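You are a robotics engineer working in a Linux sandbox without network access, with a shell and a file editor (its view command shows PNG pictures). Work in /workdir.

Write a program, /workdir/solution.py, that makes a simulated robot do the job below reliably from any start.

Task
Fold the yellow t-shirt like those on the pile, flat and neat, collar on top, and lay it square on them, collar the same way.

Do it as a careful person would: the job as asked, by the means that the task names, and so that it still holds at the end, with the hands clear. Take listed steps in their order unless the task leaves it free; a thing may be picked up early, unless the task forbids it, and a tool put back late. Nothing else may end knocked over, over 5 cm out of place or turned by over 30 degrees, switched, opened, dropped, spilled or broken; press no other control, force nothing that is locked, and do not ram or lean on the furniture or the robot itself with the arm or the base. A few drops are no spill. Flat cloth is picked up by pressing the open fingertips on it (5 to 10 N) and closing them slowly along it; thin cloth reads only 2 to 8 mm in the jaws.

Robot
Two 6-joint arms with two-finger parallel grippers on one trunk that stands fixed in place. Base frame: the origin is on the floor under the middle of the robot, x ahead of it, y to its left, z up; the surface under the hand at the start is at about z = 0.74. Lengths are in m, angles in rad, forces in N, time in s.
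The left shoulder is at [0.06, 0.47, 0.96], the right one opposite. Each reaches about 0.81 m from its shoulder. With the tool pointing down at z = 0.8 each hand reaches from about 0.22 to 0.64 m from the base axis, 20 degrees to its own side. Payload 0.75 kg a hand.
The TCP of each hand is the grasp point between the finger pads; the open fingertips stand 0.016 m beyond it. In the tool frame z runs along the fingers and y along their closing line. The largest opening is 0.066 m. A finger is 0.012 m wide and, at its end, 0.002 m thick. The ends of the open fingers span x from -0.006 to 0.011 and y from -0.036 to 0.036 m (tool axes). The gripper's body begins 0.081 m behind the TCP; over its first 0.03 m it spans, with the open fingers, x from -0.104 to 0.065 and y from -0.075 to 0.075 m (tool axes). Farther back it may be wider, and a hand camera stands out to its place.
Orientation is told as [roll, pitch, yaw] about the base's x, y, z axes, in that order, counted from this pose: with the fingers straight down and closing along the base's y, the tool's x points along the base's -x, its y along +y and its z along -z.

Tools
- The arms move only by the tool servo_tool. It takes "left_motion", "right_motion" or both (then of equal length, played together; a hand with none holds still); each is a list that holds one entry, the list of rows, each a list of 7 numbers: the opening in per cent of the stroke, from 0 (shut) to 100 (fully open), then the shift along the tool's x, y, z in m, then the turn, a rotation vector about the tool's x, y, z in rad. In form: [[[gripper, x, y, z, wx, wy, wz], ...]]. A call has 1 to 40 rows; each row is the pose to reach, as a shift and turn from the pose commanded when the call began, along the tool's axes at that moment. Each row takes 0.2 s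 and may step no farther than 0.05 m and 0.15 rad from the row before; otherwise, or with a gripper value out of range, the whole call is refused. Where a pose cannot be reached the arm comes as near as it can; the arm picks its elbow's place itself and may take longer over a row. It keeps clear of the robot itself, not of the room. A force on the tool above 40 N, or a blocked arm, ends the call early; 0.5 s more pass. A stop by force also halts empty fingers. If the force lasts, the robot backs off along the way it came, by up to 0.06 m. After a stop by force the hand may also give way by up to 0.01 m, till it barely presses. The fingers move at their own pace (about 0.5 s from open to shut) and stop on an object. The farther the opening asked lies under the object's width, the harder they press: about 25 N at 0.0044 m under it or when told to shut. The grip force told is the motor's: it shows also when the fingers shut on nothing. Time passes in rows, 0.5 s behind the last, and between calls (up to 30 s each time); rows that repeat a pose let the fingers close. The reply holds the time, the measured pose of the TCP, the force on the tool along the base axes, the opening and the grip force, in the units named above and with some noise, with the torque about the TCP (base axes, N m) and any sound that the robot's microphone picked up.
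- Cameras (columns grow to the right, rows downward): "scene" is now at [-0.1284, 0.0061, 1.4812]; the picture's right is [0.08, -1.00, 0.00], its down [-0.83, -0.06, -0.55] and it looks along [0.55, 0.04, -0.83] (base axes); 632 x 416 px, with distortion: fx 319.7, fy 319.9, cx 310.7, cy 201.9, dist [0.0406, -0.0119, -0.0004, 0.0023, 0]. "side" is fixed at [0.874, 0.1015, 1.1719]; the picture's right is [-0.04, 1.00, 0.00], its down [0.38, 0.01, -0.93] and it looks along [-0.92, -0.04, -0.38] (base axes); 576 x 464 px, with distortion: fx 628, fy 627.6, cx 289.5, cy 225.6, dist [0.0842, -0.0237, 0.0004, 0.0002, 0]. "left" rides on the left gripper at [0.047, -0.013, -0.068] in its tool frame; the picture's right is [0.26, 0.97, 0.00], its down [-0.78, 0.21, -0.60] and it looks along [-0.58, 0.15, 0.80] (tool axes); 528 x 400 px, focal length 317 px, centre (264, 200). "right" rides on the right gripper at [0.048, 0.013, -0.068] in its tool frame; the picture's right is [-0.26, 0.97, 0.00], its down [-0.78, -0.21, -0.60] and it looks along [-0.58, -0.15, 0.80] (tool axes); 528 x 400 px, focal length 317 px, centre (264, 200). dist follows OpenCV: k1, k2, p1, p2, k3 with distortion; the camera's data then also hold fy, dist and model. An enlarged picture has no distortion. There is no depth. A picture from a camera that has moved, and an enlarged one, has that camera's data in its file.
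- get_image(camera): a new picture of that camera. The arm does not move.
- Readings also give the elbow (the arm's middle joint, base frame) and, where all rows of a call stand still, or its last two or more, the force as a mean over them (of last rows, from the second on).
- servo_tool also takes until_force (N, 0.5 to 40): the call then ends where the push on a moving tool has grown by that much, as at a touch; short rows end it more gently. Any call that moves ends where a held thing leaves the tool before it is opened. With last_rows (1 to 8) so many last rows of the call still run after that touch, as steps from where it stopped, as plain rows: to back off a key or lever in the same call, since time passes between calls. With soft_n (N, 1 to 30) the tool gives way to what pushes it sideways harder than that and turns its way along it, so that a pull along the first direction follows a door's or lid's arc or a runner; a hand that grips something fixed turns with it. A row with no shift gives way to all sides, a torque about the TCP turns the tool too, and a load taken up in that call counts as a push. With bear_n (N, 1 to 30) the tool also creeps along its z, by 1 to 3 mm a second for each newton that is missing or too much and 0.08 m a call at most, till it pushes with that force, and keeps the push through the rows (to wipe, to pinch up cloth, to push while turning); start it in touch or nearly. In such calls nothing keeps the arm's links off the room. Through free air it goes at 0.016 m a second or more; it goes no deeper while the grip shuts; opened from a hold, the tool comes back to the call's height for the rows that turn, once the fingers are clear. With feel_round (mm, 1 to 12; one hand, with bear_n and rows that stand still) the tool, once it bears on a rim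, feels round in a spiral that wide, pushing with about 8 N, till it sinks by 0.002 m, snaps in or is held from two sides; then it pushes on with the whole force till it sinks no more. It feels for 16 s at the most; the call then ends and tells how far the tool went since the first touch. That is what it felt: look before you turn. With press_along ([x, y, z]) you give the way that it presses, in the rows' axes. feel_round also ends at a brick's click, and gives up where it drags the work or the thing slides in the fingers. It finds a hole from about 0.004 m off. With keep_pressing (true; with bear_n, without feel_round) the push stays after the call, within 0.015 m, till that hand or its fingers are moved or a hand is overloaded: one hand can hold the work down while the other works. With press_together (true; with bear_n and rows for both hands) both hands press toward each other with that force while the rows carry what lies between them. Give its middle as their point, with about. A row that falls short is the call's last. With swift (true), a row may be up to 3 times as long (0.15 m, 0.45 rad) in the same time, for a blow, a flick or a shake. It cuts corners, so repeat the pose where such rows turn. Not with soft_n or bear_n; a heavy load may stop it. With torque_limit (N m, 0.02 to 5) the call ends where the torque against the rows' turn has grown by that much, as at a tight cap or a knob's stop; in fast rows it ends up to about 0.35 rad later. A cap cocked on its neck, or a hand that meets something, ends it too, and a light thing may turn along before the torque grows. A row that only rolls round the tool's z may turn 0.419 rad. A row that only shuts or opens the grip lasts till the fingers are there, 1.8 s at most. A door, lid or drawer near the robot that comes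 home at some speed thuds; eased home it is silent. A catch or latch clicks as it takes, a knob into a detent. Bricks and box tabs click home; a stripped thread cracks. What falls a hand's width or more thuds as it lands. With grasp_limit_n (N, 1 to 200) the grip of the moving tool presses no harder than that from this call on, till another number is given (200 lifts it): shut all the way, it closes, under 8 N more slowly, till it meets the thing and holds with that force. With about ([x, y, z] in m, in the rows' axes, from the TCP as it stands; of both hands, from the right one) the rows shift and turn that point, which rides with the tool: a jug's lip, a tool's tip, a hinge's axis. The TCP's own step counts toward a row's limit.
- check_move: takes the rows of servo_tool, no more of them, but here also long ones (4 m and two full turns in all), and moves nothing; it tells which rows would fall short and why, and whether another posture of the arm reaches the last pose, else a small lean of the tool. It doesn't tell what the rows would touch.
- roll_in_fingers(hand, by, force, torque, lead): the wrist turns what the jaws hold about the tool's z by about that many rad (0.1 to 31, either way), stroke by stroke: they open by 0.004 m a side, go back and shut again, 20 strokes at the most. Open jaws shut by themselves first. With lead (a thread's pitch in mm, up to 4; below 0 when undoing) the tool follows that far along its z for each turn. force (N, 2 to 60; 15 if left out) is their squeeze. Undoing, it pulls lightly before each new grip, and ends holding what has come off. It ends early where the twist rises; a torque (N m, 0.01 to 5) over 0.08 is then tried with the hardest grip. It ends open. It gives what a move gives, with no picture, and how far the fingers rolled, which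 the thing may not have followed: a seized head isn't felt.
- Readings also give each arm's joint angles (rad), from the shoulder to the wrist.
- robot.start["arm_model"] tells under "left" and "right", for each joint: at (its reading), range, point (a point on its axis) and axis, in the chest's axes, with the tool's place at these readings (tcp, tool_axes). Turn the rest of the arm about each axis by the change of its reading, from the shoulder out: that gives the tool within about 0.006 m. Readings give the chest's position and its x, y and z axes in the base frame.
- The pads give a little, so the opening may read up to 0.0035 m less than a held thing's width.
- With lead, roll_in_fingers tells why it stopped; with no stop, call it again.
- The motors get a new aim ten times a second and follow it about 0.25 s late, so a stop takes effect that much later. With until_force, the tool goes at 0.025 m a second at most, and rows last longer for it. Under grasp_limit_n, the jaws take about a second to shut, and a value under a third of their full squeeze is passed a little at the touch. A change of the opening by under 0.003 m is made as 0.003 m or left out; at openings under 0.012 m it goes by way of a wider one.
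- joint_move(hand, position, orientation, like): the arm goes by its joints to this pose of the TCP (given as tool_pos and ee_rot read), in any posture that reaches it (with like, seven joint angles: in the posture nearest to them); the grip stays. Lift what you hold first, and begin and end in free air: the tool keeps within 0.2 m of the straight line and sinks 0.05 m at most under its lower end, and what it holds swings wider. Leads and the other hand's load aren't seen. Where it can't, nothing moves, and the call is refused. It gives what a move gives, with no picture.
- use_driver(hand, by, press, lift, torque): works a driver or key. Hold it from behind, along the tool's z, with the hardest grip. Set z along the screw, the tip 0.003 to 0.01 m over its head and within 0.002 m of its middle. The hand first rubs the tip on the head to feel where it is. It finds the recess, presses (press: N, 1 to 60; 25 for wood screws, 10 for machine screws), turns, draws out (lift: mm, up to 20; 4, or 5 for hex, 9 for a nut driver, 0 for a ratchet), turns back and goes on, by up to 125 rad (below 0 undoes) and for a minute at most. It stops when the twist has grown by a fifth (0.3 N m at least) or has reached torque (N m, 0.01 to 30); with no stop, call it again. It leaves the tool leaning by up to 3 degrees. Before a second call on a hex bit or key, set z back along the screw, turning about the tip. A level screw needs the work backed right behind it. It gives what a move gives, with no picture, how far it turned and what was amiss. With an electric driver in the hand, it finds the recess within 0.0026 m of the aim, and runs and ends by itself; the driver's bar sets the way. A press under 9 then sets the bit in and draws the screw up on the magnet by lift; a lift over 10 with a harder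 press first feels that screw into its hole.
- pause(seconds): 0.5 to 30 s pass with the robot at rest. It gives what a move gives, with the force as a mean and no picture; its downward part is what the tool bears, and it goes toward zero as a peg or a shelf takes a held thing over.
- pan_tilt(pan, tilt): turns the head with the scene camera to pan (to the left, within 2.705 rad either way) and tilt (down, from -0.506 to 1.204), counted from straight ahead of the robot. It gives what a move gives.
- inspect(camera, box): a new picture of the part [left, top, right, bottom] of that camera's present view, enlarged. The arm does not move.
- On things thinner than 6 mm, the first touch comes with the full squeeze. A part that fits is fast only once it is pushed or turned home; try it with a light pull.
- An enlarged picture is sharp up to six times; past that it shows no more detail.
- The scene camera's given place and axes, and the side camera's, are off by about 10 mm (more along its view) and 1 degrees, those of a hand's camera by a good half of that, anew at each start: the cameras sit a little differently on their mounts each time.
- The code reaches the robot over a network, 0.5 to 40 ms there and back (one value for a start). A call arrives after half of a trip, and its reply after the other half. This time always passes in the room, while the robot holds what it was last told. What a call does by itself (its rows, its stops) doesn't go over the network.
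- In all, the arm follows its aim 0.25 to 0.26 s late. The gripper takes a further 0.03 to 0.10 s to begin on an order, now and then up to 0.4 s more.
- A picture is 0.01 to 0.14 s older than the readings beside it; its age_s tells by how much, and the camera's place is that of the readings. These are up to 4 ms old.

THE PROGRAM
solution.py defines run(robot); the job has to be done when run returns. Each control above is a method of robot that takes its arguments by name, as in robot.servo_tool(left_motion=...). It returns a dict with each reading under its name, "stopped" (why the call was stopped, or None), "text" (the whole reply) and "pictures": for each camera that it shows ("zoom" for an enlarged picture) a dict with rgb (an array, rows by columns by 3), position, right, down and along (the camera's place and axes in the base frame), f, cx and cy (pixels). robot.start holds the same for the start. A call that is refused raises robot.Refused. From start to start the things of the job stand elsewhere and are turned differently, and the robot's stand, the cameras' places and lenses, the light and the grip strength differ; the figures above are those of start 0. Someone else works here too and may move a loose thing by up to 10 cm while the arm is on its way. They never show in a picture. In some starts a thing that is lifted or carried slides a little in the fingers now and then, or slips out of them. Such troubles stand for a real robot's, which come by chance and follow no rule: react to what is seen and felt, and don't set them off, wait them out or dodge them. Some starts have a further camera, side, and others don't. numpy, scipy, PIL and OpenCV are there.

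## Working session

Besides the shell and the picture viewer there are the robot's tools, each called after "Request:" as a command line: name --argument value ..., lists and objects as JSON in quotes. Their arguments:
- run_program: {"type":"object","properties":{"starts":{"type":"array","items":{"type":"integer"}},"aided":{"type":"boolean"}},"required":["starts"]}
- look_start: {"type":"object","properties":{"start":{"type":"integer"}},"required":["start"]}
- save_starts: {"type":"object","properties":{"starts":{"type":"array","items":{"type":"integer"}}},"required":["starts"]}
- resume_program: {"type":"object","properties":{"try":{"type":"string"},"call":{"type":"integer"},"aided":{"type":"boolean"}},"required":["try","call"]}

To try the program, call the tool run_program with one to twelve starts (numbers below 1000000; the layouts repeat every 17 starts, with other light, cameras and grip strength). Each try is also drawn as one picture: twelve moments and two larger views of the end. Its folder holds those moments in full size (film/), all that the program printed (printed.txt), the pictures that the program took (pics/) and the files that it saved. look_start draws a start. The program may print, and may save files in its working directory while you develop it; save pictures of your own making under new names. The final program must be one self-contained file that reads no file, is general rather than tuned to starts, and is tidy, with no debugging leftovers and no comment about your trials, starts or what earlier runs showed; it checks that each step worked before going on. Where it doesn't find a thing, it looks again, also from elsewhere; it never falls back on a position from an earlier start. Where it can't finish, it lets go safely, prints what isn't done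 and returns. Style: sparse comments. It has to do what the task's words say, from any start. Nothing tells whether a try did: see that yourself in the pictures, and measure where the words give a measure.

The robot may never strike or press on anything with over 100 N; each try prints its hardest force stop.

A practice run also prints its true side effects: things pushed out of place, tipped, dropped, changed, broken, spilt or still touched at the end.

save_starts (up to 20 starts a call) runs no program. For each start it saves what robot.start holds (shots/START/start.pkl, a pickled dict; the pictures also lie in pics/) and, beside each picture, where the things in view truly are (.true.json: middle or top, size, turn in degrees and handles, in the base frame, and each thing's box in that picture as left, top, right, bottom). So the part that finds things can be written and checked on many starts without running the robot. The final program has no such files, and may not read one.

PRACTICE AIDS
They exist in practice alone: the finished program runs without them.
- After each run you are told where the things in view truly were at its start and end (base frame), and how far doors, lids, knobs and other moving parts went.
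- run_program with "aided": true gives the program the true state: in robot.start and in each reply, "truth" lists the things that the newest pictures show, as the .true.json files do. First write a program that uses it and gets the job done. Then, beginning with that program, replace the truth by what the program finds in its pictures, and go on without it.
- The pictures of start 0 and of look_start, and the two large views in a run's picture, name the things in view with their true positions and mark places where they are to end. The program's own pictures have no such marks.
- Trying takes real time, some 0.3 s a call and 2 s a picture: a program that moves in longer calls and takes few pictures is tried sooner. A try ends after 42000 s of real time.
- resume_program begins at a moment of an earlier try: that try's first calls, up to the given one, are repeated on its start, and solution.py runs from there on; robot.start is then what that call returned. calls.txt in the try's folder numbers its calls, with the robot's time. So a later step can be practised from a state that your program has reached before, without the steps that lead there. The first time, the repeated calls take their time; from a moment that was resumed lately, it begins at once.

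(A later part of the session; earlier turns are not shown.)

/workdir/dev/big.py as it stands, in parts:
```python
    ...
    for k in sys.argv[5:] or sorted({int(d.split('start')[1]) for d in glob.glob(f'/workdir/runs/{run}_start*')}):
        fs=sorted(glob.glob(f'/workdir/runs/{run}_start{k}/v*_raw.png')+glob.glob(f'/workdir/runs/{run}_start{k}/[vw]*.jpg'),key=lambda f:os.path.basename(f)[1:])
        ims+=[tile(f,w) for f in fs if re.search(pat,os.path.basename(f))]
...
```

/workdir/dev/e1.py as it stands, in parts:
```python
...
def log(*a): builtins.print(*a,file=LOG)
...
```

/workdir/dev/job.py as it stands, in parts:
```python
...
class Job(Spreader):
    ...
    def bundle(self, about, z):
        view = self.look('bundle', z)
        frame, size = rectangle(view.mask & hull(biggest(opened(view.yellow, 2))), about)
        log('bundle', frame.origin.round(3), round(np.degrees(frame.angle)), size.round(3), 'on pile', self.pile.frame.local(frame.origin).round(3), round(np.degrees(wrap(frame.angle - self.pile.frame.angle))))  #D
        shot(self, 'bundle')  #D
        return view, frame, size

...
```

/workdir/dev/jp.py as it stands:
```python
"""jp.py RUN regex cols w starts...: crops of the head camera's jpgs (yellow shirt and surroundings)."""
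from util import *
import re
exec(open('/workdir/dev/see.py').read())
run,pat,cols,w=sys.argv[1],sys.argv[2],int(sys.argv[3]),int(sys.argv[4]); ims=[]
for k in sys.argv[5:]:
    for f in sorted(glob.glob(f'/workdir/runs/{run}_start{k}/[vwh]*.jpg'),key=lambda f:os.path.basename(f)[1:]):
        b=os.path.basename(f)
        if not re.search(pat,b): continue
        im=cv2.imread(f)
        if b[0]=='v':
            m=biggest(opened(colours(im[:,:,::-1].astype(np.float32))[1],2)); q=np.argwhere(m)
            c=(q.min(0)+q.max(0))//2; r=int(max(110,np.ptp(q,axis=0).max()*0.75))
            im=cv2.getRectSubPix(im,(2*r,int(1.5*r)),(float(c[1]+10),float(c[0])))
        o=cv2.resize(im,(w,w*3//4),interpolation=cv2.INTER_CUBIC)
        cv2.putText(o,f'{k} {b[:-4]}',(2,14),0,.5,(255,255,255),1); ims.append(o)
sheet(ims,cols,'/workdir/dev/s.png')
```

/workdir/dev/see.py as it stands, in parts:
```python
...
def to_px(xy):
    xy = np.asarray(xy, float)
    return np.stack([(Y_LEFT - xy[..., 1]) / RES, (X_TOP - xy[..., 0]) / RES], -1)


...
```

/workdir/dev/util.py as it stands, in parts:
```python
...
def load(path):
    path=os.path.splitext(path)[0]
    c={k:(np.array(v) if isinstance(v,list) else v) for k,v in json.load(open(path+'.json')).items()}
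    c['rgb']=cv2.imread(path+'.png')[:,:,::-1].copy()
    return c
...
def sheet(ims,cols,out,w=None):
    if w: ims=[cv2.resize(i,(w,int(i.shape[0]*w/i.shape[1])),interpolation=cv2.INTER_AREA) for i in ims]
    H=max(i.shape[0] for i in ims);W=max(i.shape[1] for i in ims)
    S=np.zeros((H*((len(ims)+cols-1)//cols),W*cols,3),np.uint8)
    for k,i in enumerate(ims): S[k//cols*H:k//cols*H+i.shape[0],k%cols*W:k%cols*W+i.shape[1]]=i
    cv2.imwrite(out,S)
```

View /workdir/dev/s.png

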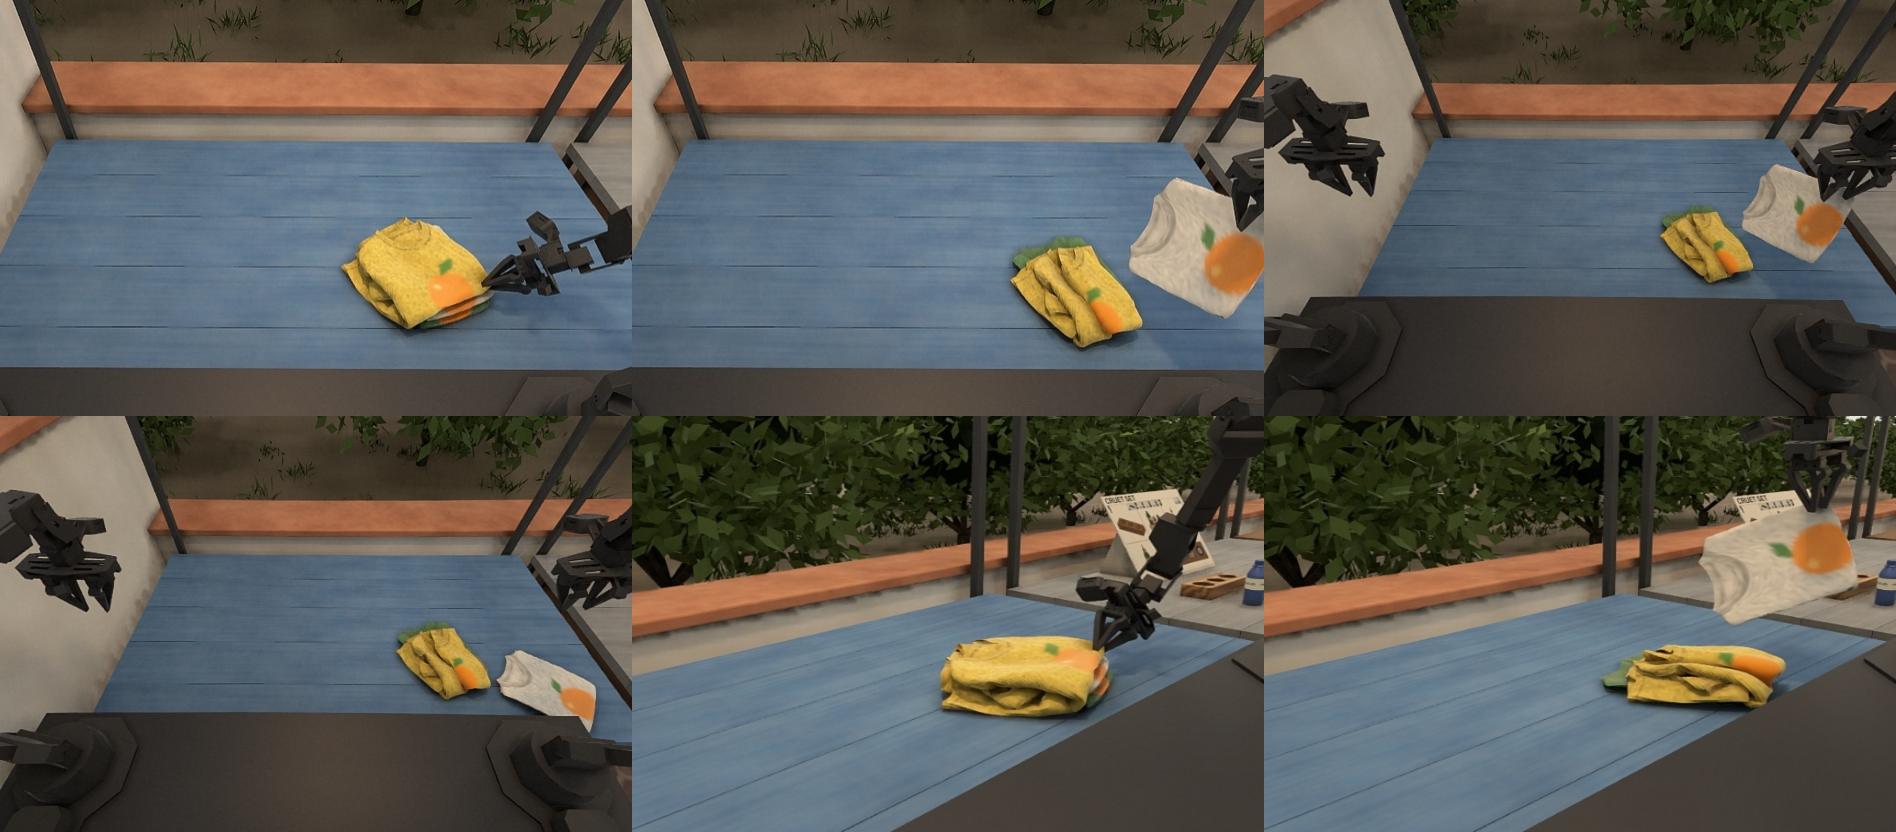

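```bash
cd /workdir/dev; cat > zp.py <<'EOF'
"""zp.py RUN cols w start:tag ...: the enlarged pictures behind the views."""
from util import *
import re
run,cols,w=sys.argv[1],int(sys.argv[2]),int(sys.argv[3]); ims=[]
for arg in sys.argv[4:]:
    k,pat=arg.split(':')
    for f in sorted(glob.glob(f'/workdir/runs/{run}_start{k}/v*_raw.png')):
        if not re.search(pat,os.path.basename(f)): continue
        im=cv2.imread(f)
        exec(open('/workdir/dev/see.py').read())
        (a,b),(c,d)=to_px(((0.72,0.25),(0.21,-0.22))).astype(int)
        o=cv2.resize(im[b:d,a:c],None,fx=w/(c-a),fy=w/(c-a),interpolation=cv2.INTER_CUBIC).astype(float)
        o=np.clip((o-o.mean())*1.5+o.mean(),0,255).astype(np.uint8)
        cv2.putText(o,f'{k} {os.path.basename(f)[:-8]}',(2,14),0,.5,(255,255,255),1); ims.append(o)
sheet(ims,cols,'/workdir/dev/s.png')
EOF
python3 zp.py 012 5 375 '9:sides|flap' '3:sides|flap' '7:sides|flap' '4:sides|flap'
```

```text
(no output)
```

View /workdir/dev/s.png

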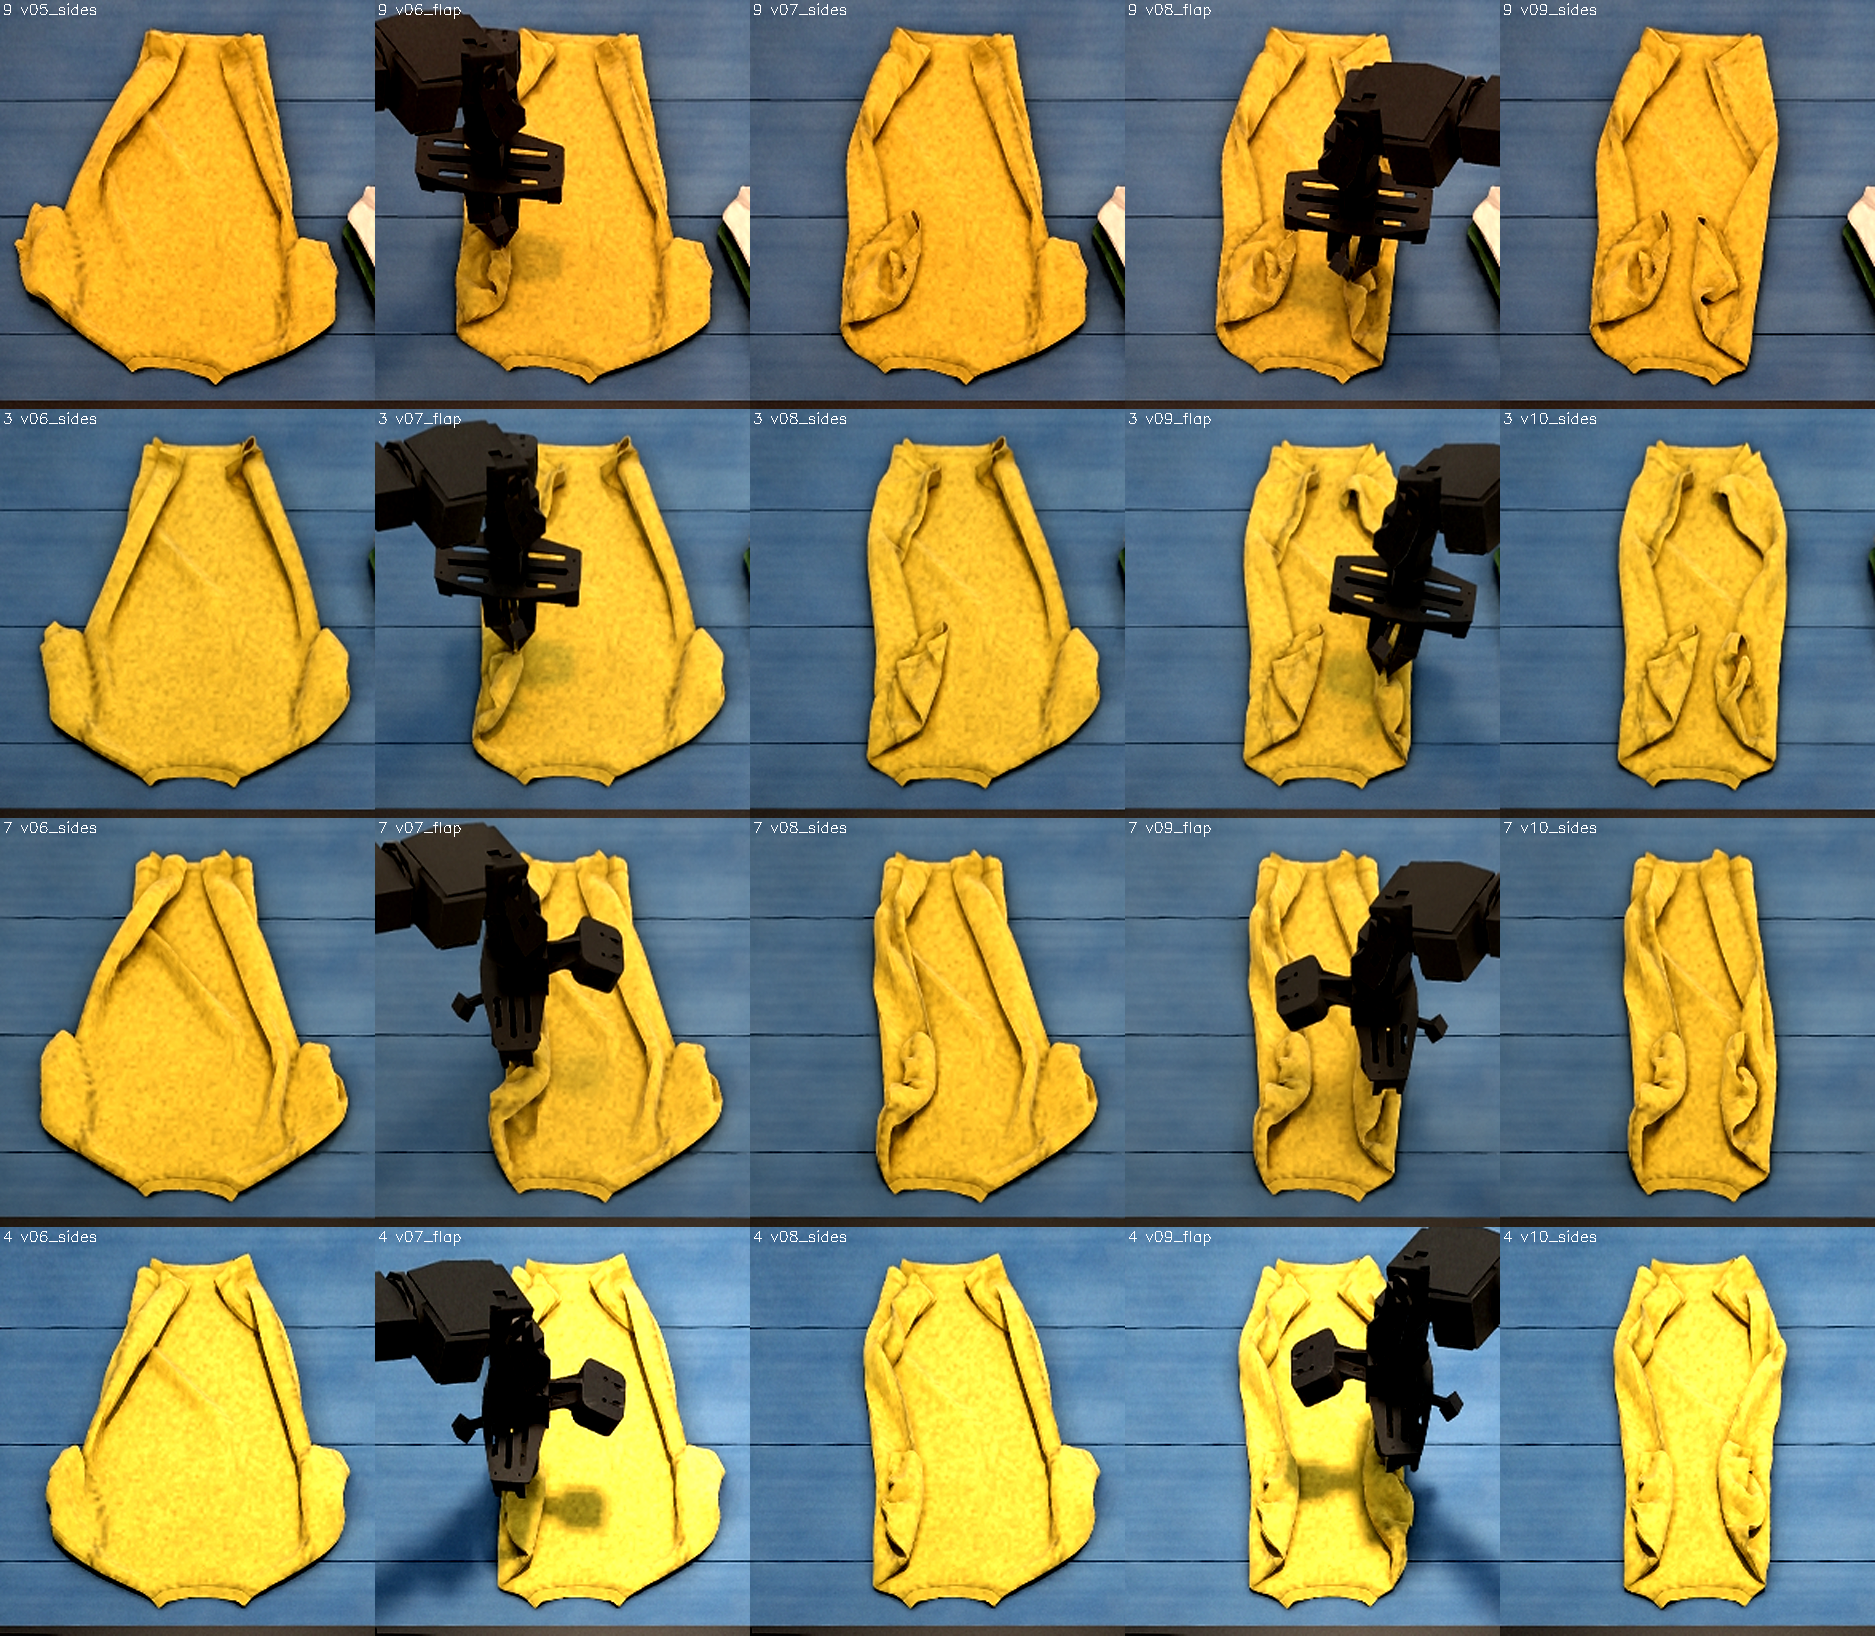

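```bash
cd /workdir/runs; tail -22 012_start5/log.txt | cut -c1-250; tail -8 012_start5/calls.txt; echo; tail -12 012_start7/log.txt | cut -c1-250; for k in 2 3 7 9 10 13; do echo == $k; sed -n '/^v.._sides/,$p' 012_start$k/log.txt | grep -A2 -E "^(down|nipped|landed)" | grep -v "^--" | tail -n +9 | head -24 | cut -c1-150 | grep -vE "^(v|   flap|     truth|tow)"; done; cd ../dev; python3 jp.py 012 '^[vw].*(raised|landed)' 6 315 2 3 7 9 10 13
```

```text
     truth [[0.654, 0.032, 0.761], [0.675, -0.063, 0.753], [0.385, -0.026, 0.751], [0.384, 0.068, 0.76]] neck [0.265, -0.008, 0.742] open 0.53 top 0.777
v10_sides area 0.0809
   profile left [95, 99, 101, 107, 108, 101, 91, 83]
   profile right [81, 88, 94, 98, 106, 111, 110, 102]
down t=116.0 real=3108  
     l [0.3296, 0.1077, 0.7679] err [ 1 -2  4] rerr 0.01 F [-0.4, 0.0, 2.7] w 0.0427 0.1
     r [0.322, -0.0756, 0.77] err [5 2 7] rerr 0.02 F [1.0, 0.4, 1.8] w 0.0432 0.1
down t=116.7 real=3163  
     l [0.3303, 0.1074, 0.7651] err [ 1 -2  9] rerr 0.02 F [-7.9, 10.4, 19.2] w 0.0425 0.0
     r [0.3204, -0.0765, 0.7589] err [3 1 5] rerr 0.01 F [0.3, -1.0, 2.8] w 0.0432 0.0
down t=117.5 real=3168  
     l [0.3303, 0.1077, 0.7648] err [ 1 -2  1] rerr 0.01 F [1.2, -0.8, 0.9] w 0.042 0.1
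     r [0.3208, -0.0756, 0.7578] err [ 3  2 12] rerr 0.02 F [-8.4, -11.4, 20.3] w 0.043 0.1
down t=118.2 real=3174  
     l [0.331, 0.1068, 0.7654] err [ 2 -3 11] rerr 0.03 F [-8.7, 14.2, 23.2] w 0.0422 0.0
     r [0.3209, -0.0761, 0.7574] err [3 2 3] rerr 0.01 F [0.7, 0.9, 2.6] w 0.0422 0.1
STOP t=119.3 real=3252 stopped in row 4 (right hand): the force on the tool passed its limit at 40 N (the readings are from after the stop); the commanded pose is now the measured one 
     l [0.3301, 0.1065, 0.7635] err [0 0 0] rerr 0.00 F [1.5, -1.4, -0.3] w 0.0209 0.0
     r [0.3207, -0.0769, 0.7528] err [0 0 0] rerr 0.00 F [1.2, 1.1, 1.5] w 0.0276 0.1
FAILED a move was stopped
     truth [[0.654, 0.032, 0.761], [0.675, -0.063, 0.753], [0.385, -0.026, 0.751], [0.384, 0.068, 0.76]] neck [0.265, -0.008, 0.742] open 0.53 top 0.777
v11_failed area 0.0809
113 117.5 s servo_tool
114 118.2 s servo_tool
115 119.3 s servo_tool
116 120.9 s servo_tool
117 122.6 s servo_tool
118 122.6 s get_image
119 122.7 s inspect
120 122.8 s check_move

     truth [[0.523, -0.483, 0.785], [0.437, -0.468, 0.783], [0.482, -0.572, 0.776], [0.458, -0.44, 0.783]] neck [0.475, -0.521, 0.825] open 0.26 top 0.842
v22_bundle area 0.0445
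bundle [ 0.419 -0.482] 2 [0.231 0.219] on pile [ 0.035 -0.004] 25
     truth [[0.523, -0.483, 0.785], [0.437, -0.468, 0.783], [0.482, -0.572, 0.776], [0.458, -0.44, 0.783]] neck [0.475, -0.521, 0.825] open 0.26 top 0.842
v23_bundle
miss 0.098 [(np.float64(0.35), 2), (np.float64(0.52), 17), (np.float64(0.61), 19), (np.float64(0.72), 0)]
STOP t=158.3 real=6128 stopped in row 3 (right hand): the force on the tool passed its limit at 56 N (the readings are from after the stop); the commanded pose is now the measured one 
     l [0.2902, 0.4209, 1.0794] err [ 0  1 -1] rerr 0.01 F [0.9, -0.9, 1.9] w 0.0393 0.1
     r [0.4041, -0.3878, 0.7976] err [0 0 0] rerr 0.00 F [-0.2, 2.4, 5.6] w 0.0544 0.0
FAILED a move was stopped
     truth [[0.531, -0.456, 0.783], [0.444, -0.449, 0.783], [0.488, -0.555, 0.778], [0.464, -0.42, 0.783]] neck [0.486, -0.479, 0.839] open 0.26 top 0.84
v24_failed area 0.0502
== 2
     r [0.2971, -0.0629, 0.7732] err [ 0  4 10] rerr 0.02 F [-7.5, -13.8, 19.5] w 0.0422 0.7
down t=109.1 real=2906  
     l [0.3134, 0.1201, 0.7685] err [ 0 -5 12] rerr 0.03 F [-9.3, 14.7, 24.9] w 0.0418 0.1
     r [0.297, -0.0636, 0.7732] err [0 3 2] rerr 0.01 F [0.7, 1.3, 0.2] w 0.0415 0.0
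down t=109.8 real=2927  
     l [0.3134, 0.1204, 0.7683] err [ 0 -4  4] rerr 0.02 F [-1.5, 1.2, 7.7] w 0.0415 0.1
     r [0.2977, -0.0632, 0.7736] err [ 1  4 14] rerr 0.02 F [-10.7, -19.3, 28.3] w 0.0422 0.5
nipped t=112.3 real=3027  
     l [0.3127, 0.107, 0.7919] err [ 0 -1 -5] rerr 0.01 F [3.3, -2.7, -4.6] w 0.0031 23.8
     r [0.2996, -0.052, 0.7951] err [ 1 -2 -6] rerr 0.01 F [3.2, 4.8, -3.9] w 0.004 2.9
landed t=117.7 real=3632  
     l [0.6161, 0.096, 0.7857] err [ 0 -3  3] rerr 0.01 F [-1.2, 0.4, 2.7] w 0.0028 24.4
     r [0.6016, -0.079, 0.7795] err [-2  3  0] rerr 0.01 F [-9.4, -3.9, 2.5] w 0.004 2.4
down t=125.8 real=3979  
     r [0.4488, -0.0781, 0.7733] err [2 1 7] rerr 0.01 F [-5.0, -7.4, 10.9] w 0.0558 1.0
nipped t=128.3 real=4206  
     r [0.4593, -0.066, 0.7953] err [ -2  -4 -15] rerr 0.03 F [-0.2, 0.2, -4.5] w 0.0081 3.7
== 3
down t=113.2 real=2899  
     l [0.2988, 0.0973, 0.7623] err [5 1 4] rerr 0.01 F [0.6, 2.2, 6.8] w 0.0371 0.4
nipped t=116.3 real=3079  
     l [0.2952, 0.0835, 0.7752] err [ 2  5 -9] rerr 0.02 F [2.9, -2.9, -4.2] w 0.0032 29.2
down t=120.7 real=3729  
     r [0.2924, -0.087, 0.766] err [5 2 8] rerr 0.01 F [1.3, 1.0, 2.9] w 0.0364 0.0
down t=121.4 real=3892  
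     r [0.2921, -0.0872, 0.7586] err [5 2 7] rerr 0.01 F [-0.1, -1.7, 9.5] w 0.0367 0.5
nipped t=124.5 real=4181  
     r [0.2867, -0.0757, 0.7726] err [-1 -4 -8] rerr 0.02 F [0.6, -0.8, -4.9] w 0.0032 29.2
landed t=131.7 real=4910  
     l [0.6383, 0.085, 0.791] err [3 1 6] rerr 0.01 F [1.3, 0.8, 1.5] w 0.0032 28.9
     r [0.6316, -0.104, 0.7826] err [-3  4  0] rerr 0.02 F [-11.8, -4.8, 5.0] w 0.0032 29.2
down t=140.6 real=5100  
     r [0.5308, -0.1051, 0.7635] err [1 2 5] rerr 0.01 F [1.5, 0.8, 2.7] w 0.0558 0.1
down t=141.3 real=5147  
     r [0.5312, -0.1048, 0.7584] err [ 2  3 12] rerr 0.01 F [-4.5, -4.5, 10.7] w 0.0558 0.4
nipped t=143.9 real=5300  
     r [0.5264, -0.0844, 0.7604] err [ -3  -4 -19] rerr 0.03 F [3.4, 1.7, -4.3] w 0.0076 19.9
down t=157.5 real=5970  
     r [0.4589, -0.3122, 0.8138] err [1 4 6] rerr 0.02 F [1.2, 0.9, 3.2] w 0.0644 0.0
nudged t=158.7 real=6083  
== 7
down t=112.4 real=3268  
     l [0.3235, 0.0846, 0.7595] err [ 3 -3  9] rerr 0.01 F [-1.8, 4.2, 13.2] w 0.0376 1.5
nipped t=114.9 real=3462  
     l [0.3201, 0.0749, 0.7757] err [-1  4 -9] rerr 0.02 F [1.5, -0.9, -5.5] w 0.0044 33.2
down t=119.2 real=4009  
     r [0.3249, -0.0834, 0.7632] err [-1  4  5] rerr 0.01 F [1.2, 0.7, 1.3] w 0.0377 0.0
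down t=120.4 real=4148  
     r [0.3257, -0.0845, 0.7618] err [ 0  3 14] rerr 0.01 F [-7.3, -12.1, 27.7] w 0.0355 2.3
nipped t=123.0 real=4440  
     r [0.3243, -0.073, 0.7745] err [ -1  -3 -10] rerr 0.02 F [1.1, 1.5, -4.5] w 0.0041 7.2
landed t=129.8 real=5042  
     l [0.5946, 0.0898, 0.7807] err [-3 -2  1] rerr 0.01 F [-9.2, 4.3, 3.9] w 0.0041 33.0
     r [0.5971, -0.0821, 0.7812] err [-3  4  2] rerr 0.01 F [-8.2, -3.0, 4.0] w 0.0041 7.2
down t=138.5 real=5247  
     r [0.4684, 0.0007, 0.7647] err [0 3 6] rerr 0.01 F [1.1, 0.5, 7.4] w 0.0559 0.7
nipped t=141.2 real=5315  
     r [0.4907, -0.0021, 0.7663] err [ -4  -1 -17] rerr 0.03 F [10.6, 13.3, -4.3] w 0.0036 33.4
== 9
     r [0.2836, -0.0643, 0.7704] err [ 4 -2  7] rerr 0.01 F [-1.5, -3.4, 2.7] w 0.0426 0.0
down t=96.5 real=2402  
     l [0.3039, 0.1418, 0.7687] err [ 4 -4 11] rerr 0.02 F [-6.2, 10.8, 21.0] w 0.0419 0.0
     r [0.2861, -0.0613, 0.7704] err [ 6  1 15] rerr 0.02 F [-10.6, -19.7, 27.5] w 0.0426 0.1
nipped t=99.0 real=2478  
     l [0.2993, 0.1323, 0.7909] err [ 1  3 -8] rerr 0.03 F [-0.1, -0.2, -3.7] w 0.0018 27.4
     r [0.2823, -0.0477, 0.7904] err [ 1 -2 -6] rerr 0.01 F [3.3, 4.2, -4.3] w 0.0034 26.9
landed t=105.0 real=2705  
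     l [0.6528, 0.1006, 0.7914] err [2 0 4] rerr 0.01 F [2.0, -0.5, 1.8] w 0.0018 27.2
     r [0.6348, -0.0975, 0.7839] err [-1  4  1] rerr 0.02 F [-10.2, -4.3, 2.8] w 0.0034 26.8
down t=113.9 real=2835  
     r [0.4791, -0.0778, 0.7679] err [4 4 9] rerr 0.01 F [0.7, 0.5, 2.8] w 0.0562 0.0
down t=114.7 real=2859  
     r [0.4794, -0.0778, 0.7649] err [ 4  4 17] rerr 0.02 F [-5.6, -5.8, 18.7] w 0.0572 2.7
nipped t=117.2 real=2962  
     r [0.4895, -0.0643, 0.7685] err [ -2  -4 -15] rerr 0.02 F [2.3, 1.5, -4.1] w 0.006 18.7
down t=131.4 real=4262  
     r [0.4111, -0.3062, 0.813] err [4 5 5] rerr 0.02 F [1.6, -0.1, 4.7] w 0.0637 0.0
nudged t=132.3 real=4403  
down t=137.9 real=4590  
     r [0.4152, -0.3059, 0.8124] err [1 4 5] rerr 0.02 F [1.8, 0.4, 3.9] w 0.0637 0.0
nudged t=139.0 real=4815  
== 10
down t=113.6 real=3359  
     l [0.3026, 0.1122, 0.7636] err [ 3 -5  5] rerr 0.01 F [0.1, -1.2, 3.0] w 0.0362 0.1
down t=114.3 real=3419  
     l [0.303, 0.1125, 0.7622] err [ 4 -5 10] rerr 0.01 F [-3.2, 5.6, 19.1] w 0.0364 0.4
nipped t=116.8 real=3574  
     l [0.2978, 0.1058, 0.7792] err [ 0  6 -9] rerr 0.02 F [0.9, -0.7, -4.9] w 0.0033 33.1
down t=120.9 real=4022  
     r [0.2893, -0.0741, 0.7652] err [4 2 7] rerr 0.01 F [0.2, 1.4, 1.9] w 0.0375 0.1
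down t=122.2 real=4098  
     r [0.2893, -0.0753, 0.7599] err [ 4  1 10] rerr 0.01 F [-4.2, -9.0, 21.4] w 0.0358 2.6
nipped t=124.8 real=4371  
     r [0.2864, -0.0619, 0.778] err [ 0 -3 -8] rerr 0.01 F [-0.2, 1.0, -4.6] w 0.004 10.4
landed t=131.6 real=4969  
     l [0.6479, 0.094, 0.7928] err [ 2 -1  5] rerr 0.02 F [0.8, 0.2, 2.6] w 0.0032 32.7
     r [0.6322, -0.0973, 0.783] err [-1  4  1] rerr 0.01 F [-11.0, -4.0, 3.0] w 0.0034 9.2
down t=140.3 real=5170  
     r [0.5463, -0.1012, 0.7707] err [-1  5  6] rerr 0.01 F [-0.3, -0.3, 2.0] w 0.0563 0.0
down t=141.0 real=5174  
     r [0.5469, -0.1014, 0.7653] err [-1  5 12] rerr 0.02 F [-11.6, -7.6, 13.0] w 0.0561 0.1
nipped t=143.5 real=5306  
     r [0.5464, -0.0852, 0.7831] err [ -4  -1 -18] rerr 0.03 F [1.6, 0.8, -4.2] w 0.0061 27.7
down t=156.3 real=5784  
== 13
down t=90.7 real=2410  
     l [0.6313, 0.1382, 0.7549] err [5 1 9] rerr 0.01 F [0.5, 0.9, 5.4] w 0.0304 0.7
down t=91.9 real=2446  
     l [0.6363, 0.1344, 0.7549] err [10 -3 21] rerr 0.04 F [-1.8, 0.6, 14.8] w 0.0301 1.2
shut t=93.8 real=2502  
down t=102.2 real=2654  
     l [0.3232, 0.1122, 0.7654] err [1 5 2] rerr 0.01 F [-2.9, 5.0, 6.5] w 0.0426 0.2
     r [0.3242, -0.0806, 0.7719] err [0 5 9] rerr 0.02 F [1.3, 0.1, 1.8] w 0.0426 0.0
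down t=102.9 real=2672  
     l [0.3238, 0.1116, 0.7652] err [1 4 4] rerr 0.01 F [-8.0, 11.1, 15.6] w 0.0422 0.0
     r [0.3234, -0.0814, 0.762] err [0 4 8] rerr 0.02 F [-3.4, -4.2, 8.3] w 0.0426 0.0
nipped t=105.4 real=2776  
     l [0.3236, 0.0952, 0.793] err [ 1  4 -9] rerr 0.03 F [1.8, -0.9, -4.6] w 0.0022 33.0
     r [0.3247, -0.0676, 0.7827] err [ 1  1 -4] rerr 0.01 F [4.1, 4.4, -4.6] w 0.0029 33.0
landed t=110.8 real=3140  
     l [0.6081, 0.0979, 0.7808] err [0 0 1] rerr 0.01 F [-9.0, 4.1, 3.6] w 0.0022 32.8
     r [0.6057, -0.0826, 0.7818] err [-3  5  2] rerr 0.01 F [-10.8, -3.9, 4.0] w 0.0029 33.4
down t=119.2 real=3401  
     r [0.4738, 0.0214, 0.7754] err [-1  0 11] rerr 0.02 F [-12.7, -15.6, 13.0] w 0.0563 0.0
nipped t=121.7 real=3543  
     r [0.4938, 0.0202, 0.7973] err [ -3   0 -15] rerr 0.02 F [6.4, 11.9, -3.5] w 0.0035 33.5
down t=137.8 real=4875  
     r [0.5091, -0.3836, 0.8126] err [0 5 5] rerr 0.02 F [0.6, 0.1, 5.2] w 0.0643 0.0
```

View /workdir/dev/s.png

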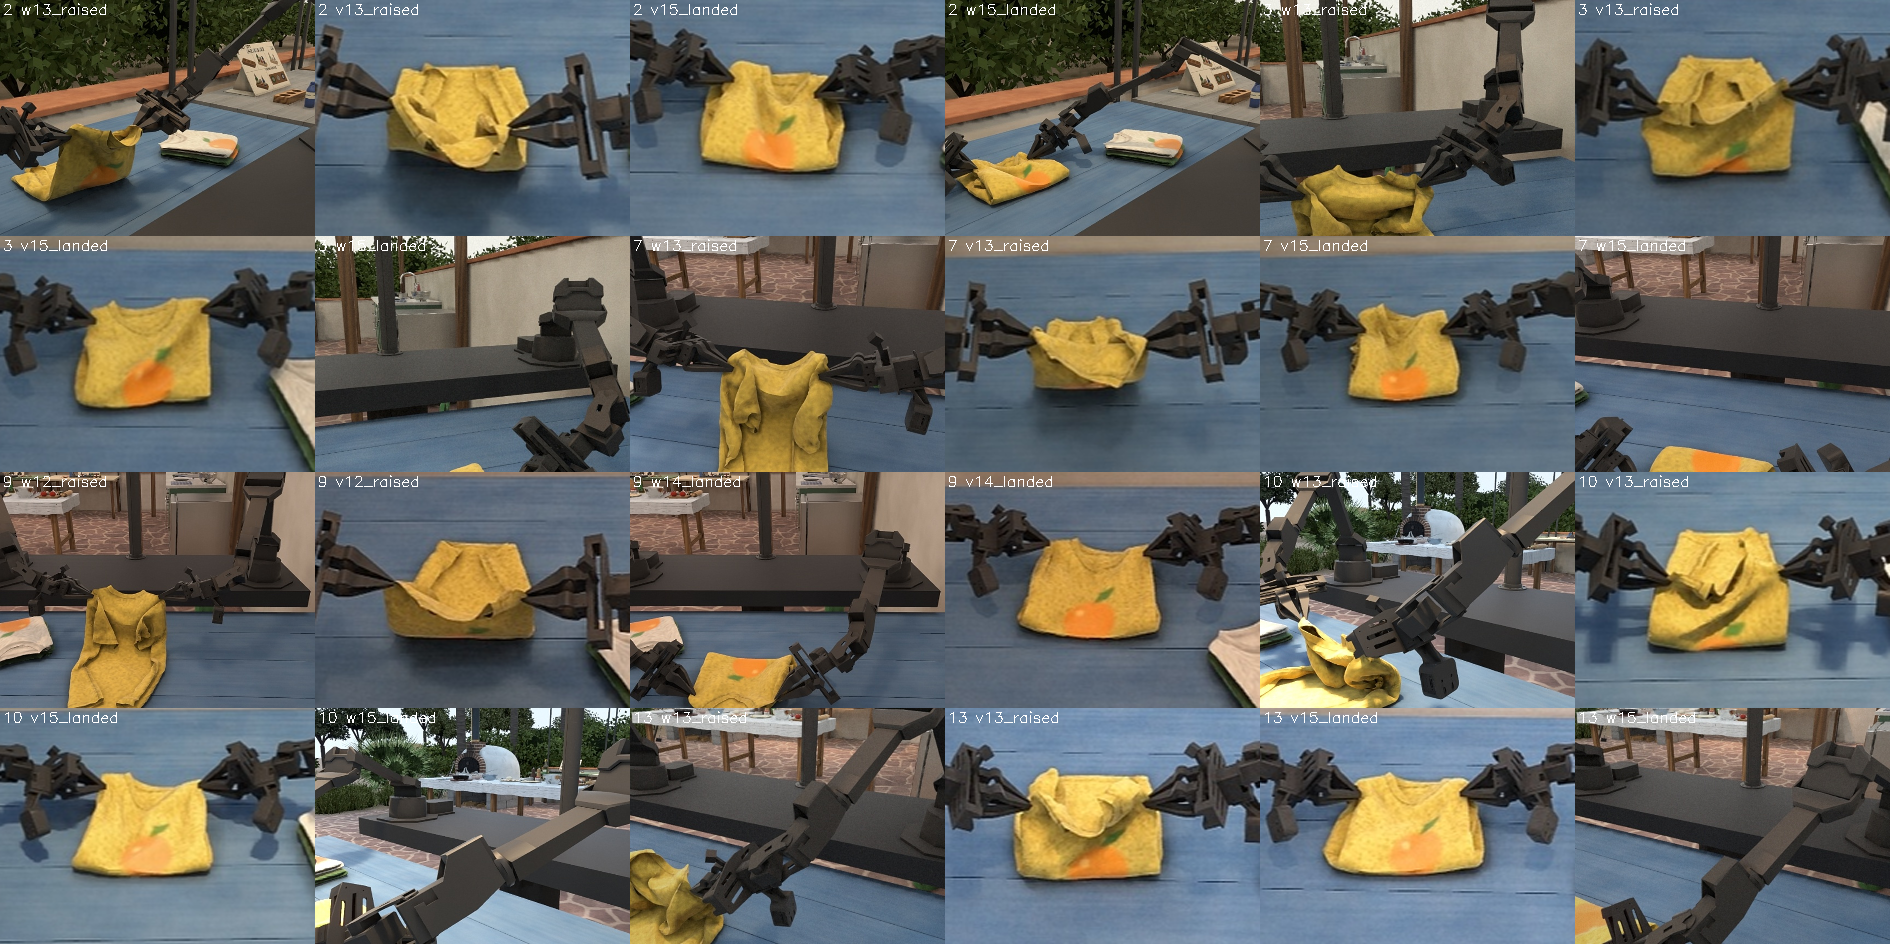

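```bash
cd /workdir/dev; cat > corners.py <<'EOF'
"""corners.py RUN: true corner quadrilaterals of the bundle."""
from util import *
import re
def quad(T):
    c=np.array(T['corners'])[:,:2]; m=c.mean(0); ax=np.array(T['neck'][:2])-m; a=np.arctan2(ax[1],ax[0])
    d=c-m; ang=(np.arctan2(d[:,1],d[:,0])-a)%(2*np.pi); FL,NL,NR,FR=c[np.argsort(ang)]
    hd=lambda v:np.degrees(np.arctan2(v[1],v[0])); n=np.linalg.norm
    return 'mid %s W far %.3f near %.3f  L left %.3f right %.3f  dirs L %.0f R %.0f far %.0f near %.0f top %.3f'%(m.round(3),n(FL-FR),n(NL-NR),n(FL-NL),n(FR-NR),hd(FL-NL),hd(FR-NR),hd(FL-FR)-90,hd(NL-NR)-90,T['top_z'])
for d in sorted(glob.glob(f'/workdir/runs/{sys.argv[1]}_start*'),key=lambda d:int(d.split('start')[1])):
    for f in sorted(glob.glob(d+'/v*bundle.json'))[:int(sys.argv[2])]:
        print(d.split('start')[1].rjust(3),os.path.basename(f)[:3],quad(json.load(open(f))['truth']))
EOF
python3 corners.py 012 2
python3 - <<'EOF'
import re,glob,numpy as np
rows=[]
for f in glob.glob('/workdir/runs/012_start*/log.txt'):
    tag=None
    for l in open(f):
        if not l.startswith(' '): tag=l.split()[0] if l.split() else None
        m=re.match(r'\s+([lr]) (\[.*?\]) err \[(.*?)\] rerr \S+ F (\[.*?\]) w (\S+)',l)
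        if m and tag=='down':
            p=eval(m[2]); e=list(map(int,m[3].split())); F=eval(m[4]); s=1 if m[1]=='l' else -1
            rows.append((np.hypot(p[0]-0.06,p[1]-0.47*s),e[2],F[2],float(m[5]),p[2],np.hypot(F[0],F[1])))
R=np.array(rows)
for lo in np.arange(0.2,0.7,0.05):
    for name,sel in (('pinch',(R[:,3]<0.033)|(abs(R[:,3]-0.036)<0.002)&(R[:,4]<0.7585)),('nip',(R[:,3]>0.04))):
        q=R[(R[:,0]>=lo)&(R[:,0]<lo+0.05)&sel]
        c=q[q[:,2]>6]; fr=q[q[:,2]<=4.5]
        if len(c): print('%.2f'%lo,name,len(c),'mm/N %.2f +- %.2f'%(np.median(c[:,1]/c[:,2]),np.std(c[:,1]/c[:,2])),'formula %.2f'%((lo+.025)**2/160*1000),'F',np.percentile(c[:,2],(10,50,90)).round(),'free n',len(fr),fr[:,1:3].mean(0).round(1) if len(fr) else '')
EOF
```

```text
  0 v14 mid [0.565 0.014] W far 0.165 near 0.213  L left 0.189 right 0.192  dirs L -7 R 7 far -4 near -3 top 0.801
  0 v20 mid [ 0.508 -0.379] W far 0.196 near 0.209  L left 0.187 right 0.139  dirs L -20 R -15 far -23 near -10 top 0.824
  2 v16 mid [0.551 0.014] W far 0.198 near 0.201  L left 0.189 right 0.206  dirs L -4 R -3 far -2 near -7 top 0.787
  2 v22 mid [ 0.36  -0.383] W far 0.200 near 0.119  L left 0.186 right 0.199  dirs L 34 R 10 far 22 near 17 top 0.813
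  3 v16 mid [ 0.58  -0.023] W far 0.191 near 0.202  L left 0.192 right 0.183  dirs L -6 R -3 far 1 near 3 top 0.791
  3 v22 mid [ 0.492 -0.332] W far 0.217 near 0.203  L left 0.195 right 0.168  dirs L 12 R 8 far 4 near 11 top 0.827
  4 v14 mid [ 0.568 -0.006] W far 0.144 near 0.191  L left 0.198 right 0.177  dirs L -7 R 8 far -6 near 2 top 0.785
  4 v20 mid [ 0.411 -0.38 ] W far 0.172 near 0.180  L left 0.185 right 0.198  dirs L 15 R 17 far 14 near 10 top 0.822
  6 v14 mid [0.57  0.017] W far 0.156 near 0.219  L left 0.155 right 0.215  dirs L -12 R 9 far 14 near -6 top 0.787
  6 v20 mid [ 0.391 -0.379] W far 0.170 near 0.211  L left 0.194 right 0.134  dirs L -39 R -25 far -40 near -22 top 0.826
  7 v16 mid [0.561 0.007] W far 0.171 near 0.194  L left 0.176 right 0.186  dirs L -4 R 4 far 2 near -1 top 0.802
  7 v22 mid [ 0.401 -0.461] W far 0.187 near 0.071  L left 0.203 right 0.219  dirs L -1 R -32 far -11 near -15 top 0.842
  9 v15 mid [0.569 0.009] W far 0.201 near 0.229  L left 0.176 right 0.187  dirs L -9 R 0 far -1 near -4 top 0.792
  9 v21 mid [ 0.368 -0.295] W far 0.226 near 0.227  L left 0.168 right 0.176  dirs L 26 R 26 far 28 near 26 top 0.816
 10 v16 mid [0.575 0.002] W far 0.198 near 0.228  L left 0.184 right 0.180  dirs L -12 R -3 far -5 near -4 top 0.791
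 10 v22 mid [ 0.511 -0.35 ] W far 0.202 near 0.222  L left 0.183 right 0.169  dirs L 0 R 7 far 3 near 6 top 0.821
 11 v14 mid [ 0.55  -0.006] W far 0.183 near 0.223  L left 0.177 right 0.176  dirs L -5 R 8 far 4 near 4 top 0.786
 11 v20 mid [ 0.474 -0.381] W far 0.194 near 0.203  L left 0.175 right 0.141  dirs L -35 R -34 far -29 near -20 top 0.829
 13 v16 mid [0.583 0.013] W far 0.196 near 0.229  L left 0.184 right 0.193  dirs L -9 R 1 far 2 near -1 top 0.787
 13 v22 mid [ 0.514 -0.386] W far 0.177 near 0.065  L left 0.192 right 0.205  dirs L 4 R -28 far -8 near -14 top 0.845
 16 v14 mid [0.598 0.023] W far 0.177 near 0.220  L left 0.190 right 0.186  dirs L -6 R 7 far -2 near -1 top 0.801
 16 v20 mid [ 0.48  -0.296] W far 0.153 near 0.205  L left 0.204 right 0.186  dirs L -20 R -4 far -18 near -11 top 0.831
0.30 pinch 1 mm/N 0.54 +- 0.00 formula 0.66 F [15. 15. 15.] free n 0 
0.35 pinch 1 mm/N 0.70 +- 0.00 formula 0.88 F [13. 13. 13.] free n 0 
0.40 pinch 22 mm/N 0.80 +- 0.20 formula 1.13 F [ 8. 13. 19.] free n 3 [8.3 3.1]
0.40 nip 5 mm/N 0.48 +- 0.11 formula 1.13 F [ 7. 16. 23.] free n 6 [5.7 2.8]
0.45 pinch 7 mm/N 0.84 +- 0.14 formula 1.41 F [ 8. 12. 16.] free n 0 
0.45 nip 8 mm/N 0.53 +- 0.27 formula 1.41 F [ 8. 20. 28.] free n 11 [4.7 2.2]
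0.50 pinch 6 mm/N 1.00 +- 0.10 formula 1.72 F [ 8. 11. 18.] free n 1 [7.  4.1]
0.55 pinch 20 mm/N 1.09 +- 0.09 formula 2.07 F [ 9. 10. 16.] free n 0 
0.55 nip 4 mm/N 0.90 +- 0.17 formula 2.07 F [11. 13. 18.] free n 2 [7.  2.8]
0.60 pinch 10 mm/N 1.09 +- 0.30 formula 2.44 F [ 8. 12. 18.] free n 1 [4.  2.8]
0.60 nip 7 mm/N 0.85 +- 0.22 formula 2.44 F [ 8. 13. 15.] free n 2 [6.  2.2]
0.65 pinch 3 mm/N 1.59 +- 0.18 formula 2.85 F [ 8.  8. 13.] free n 0 
```

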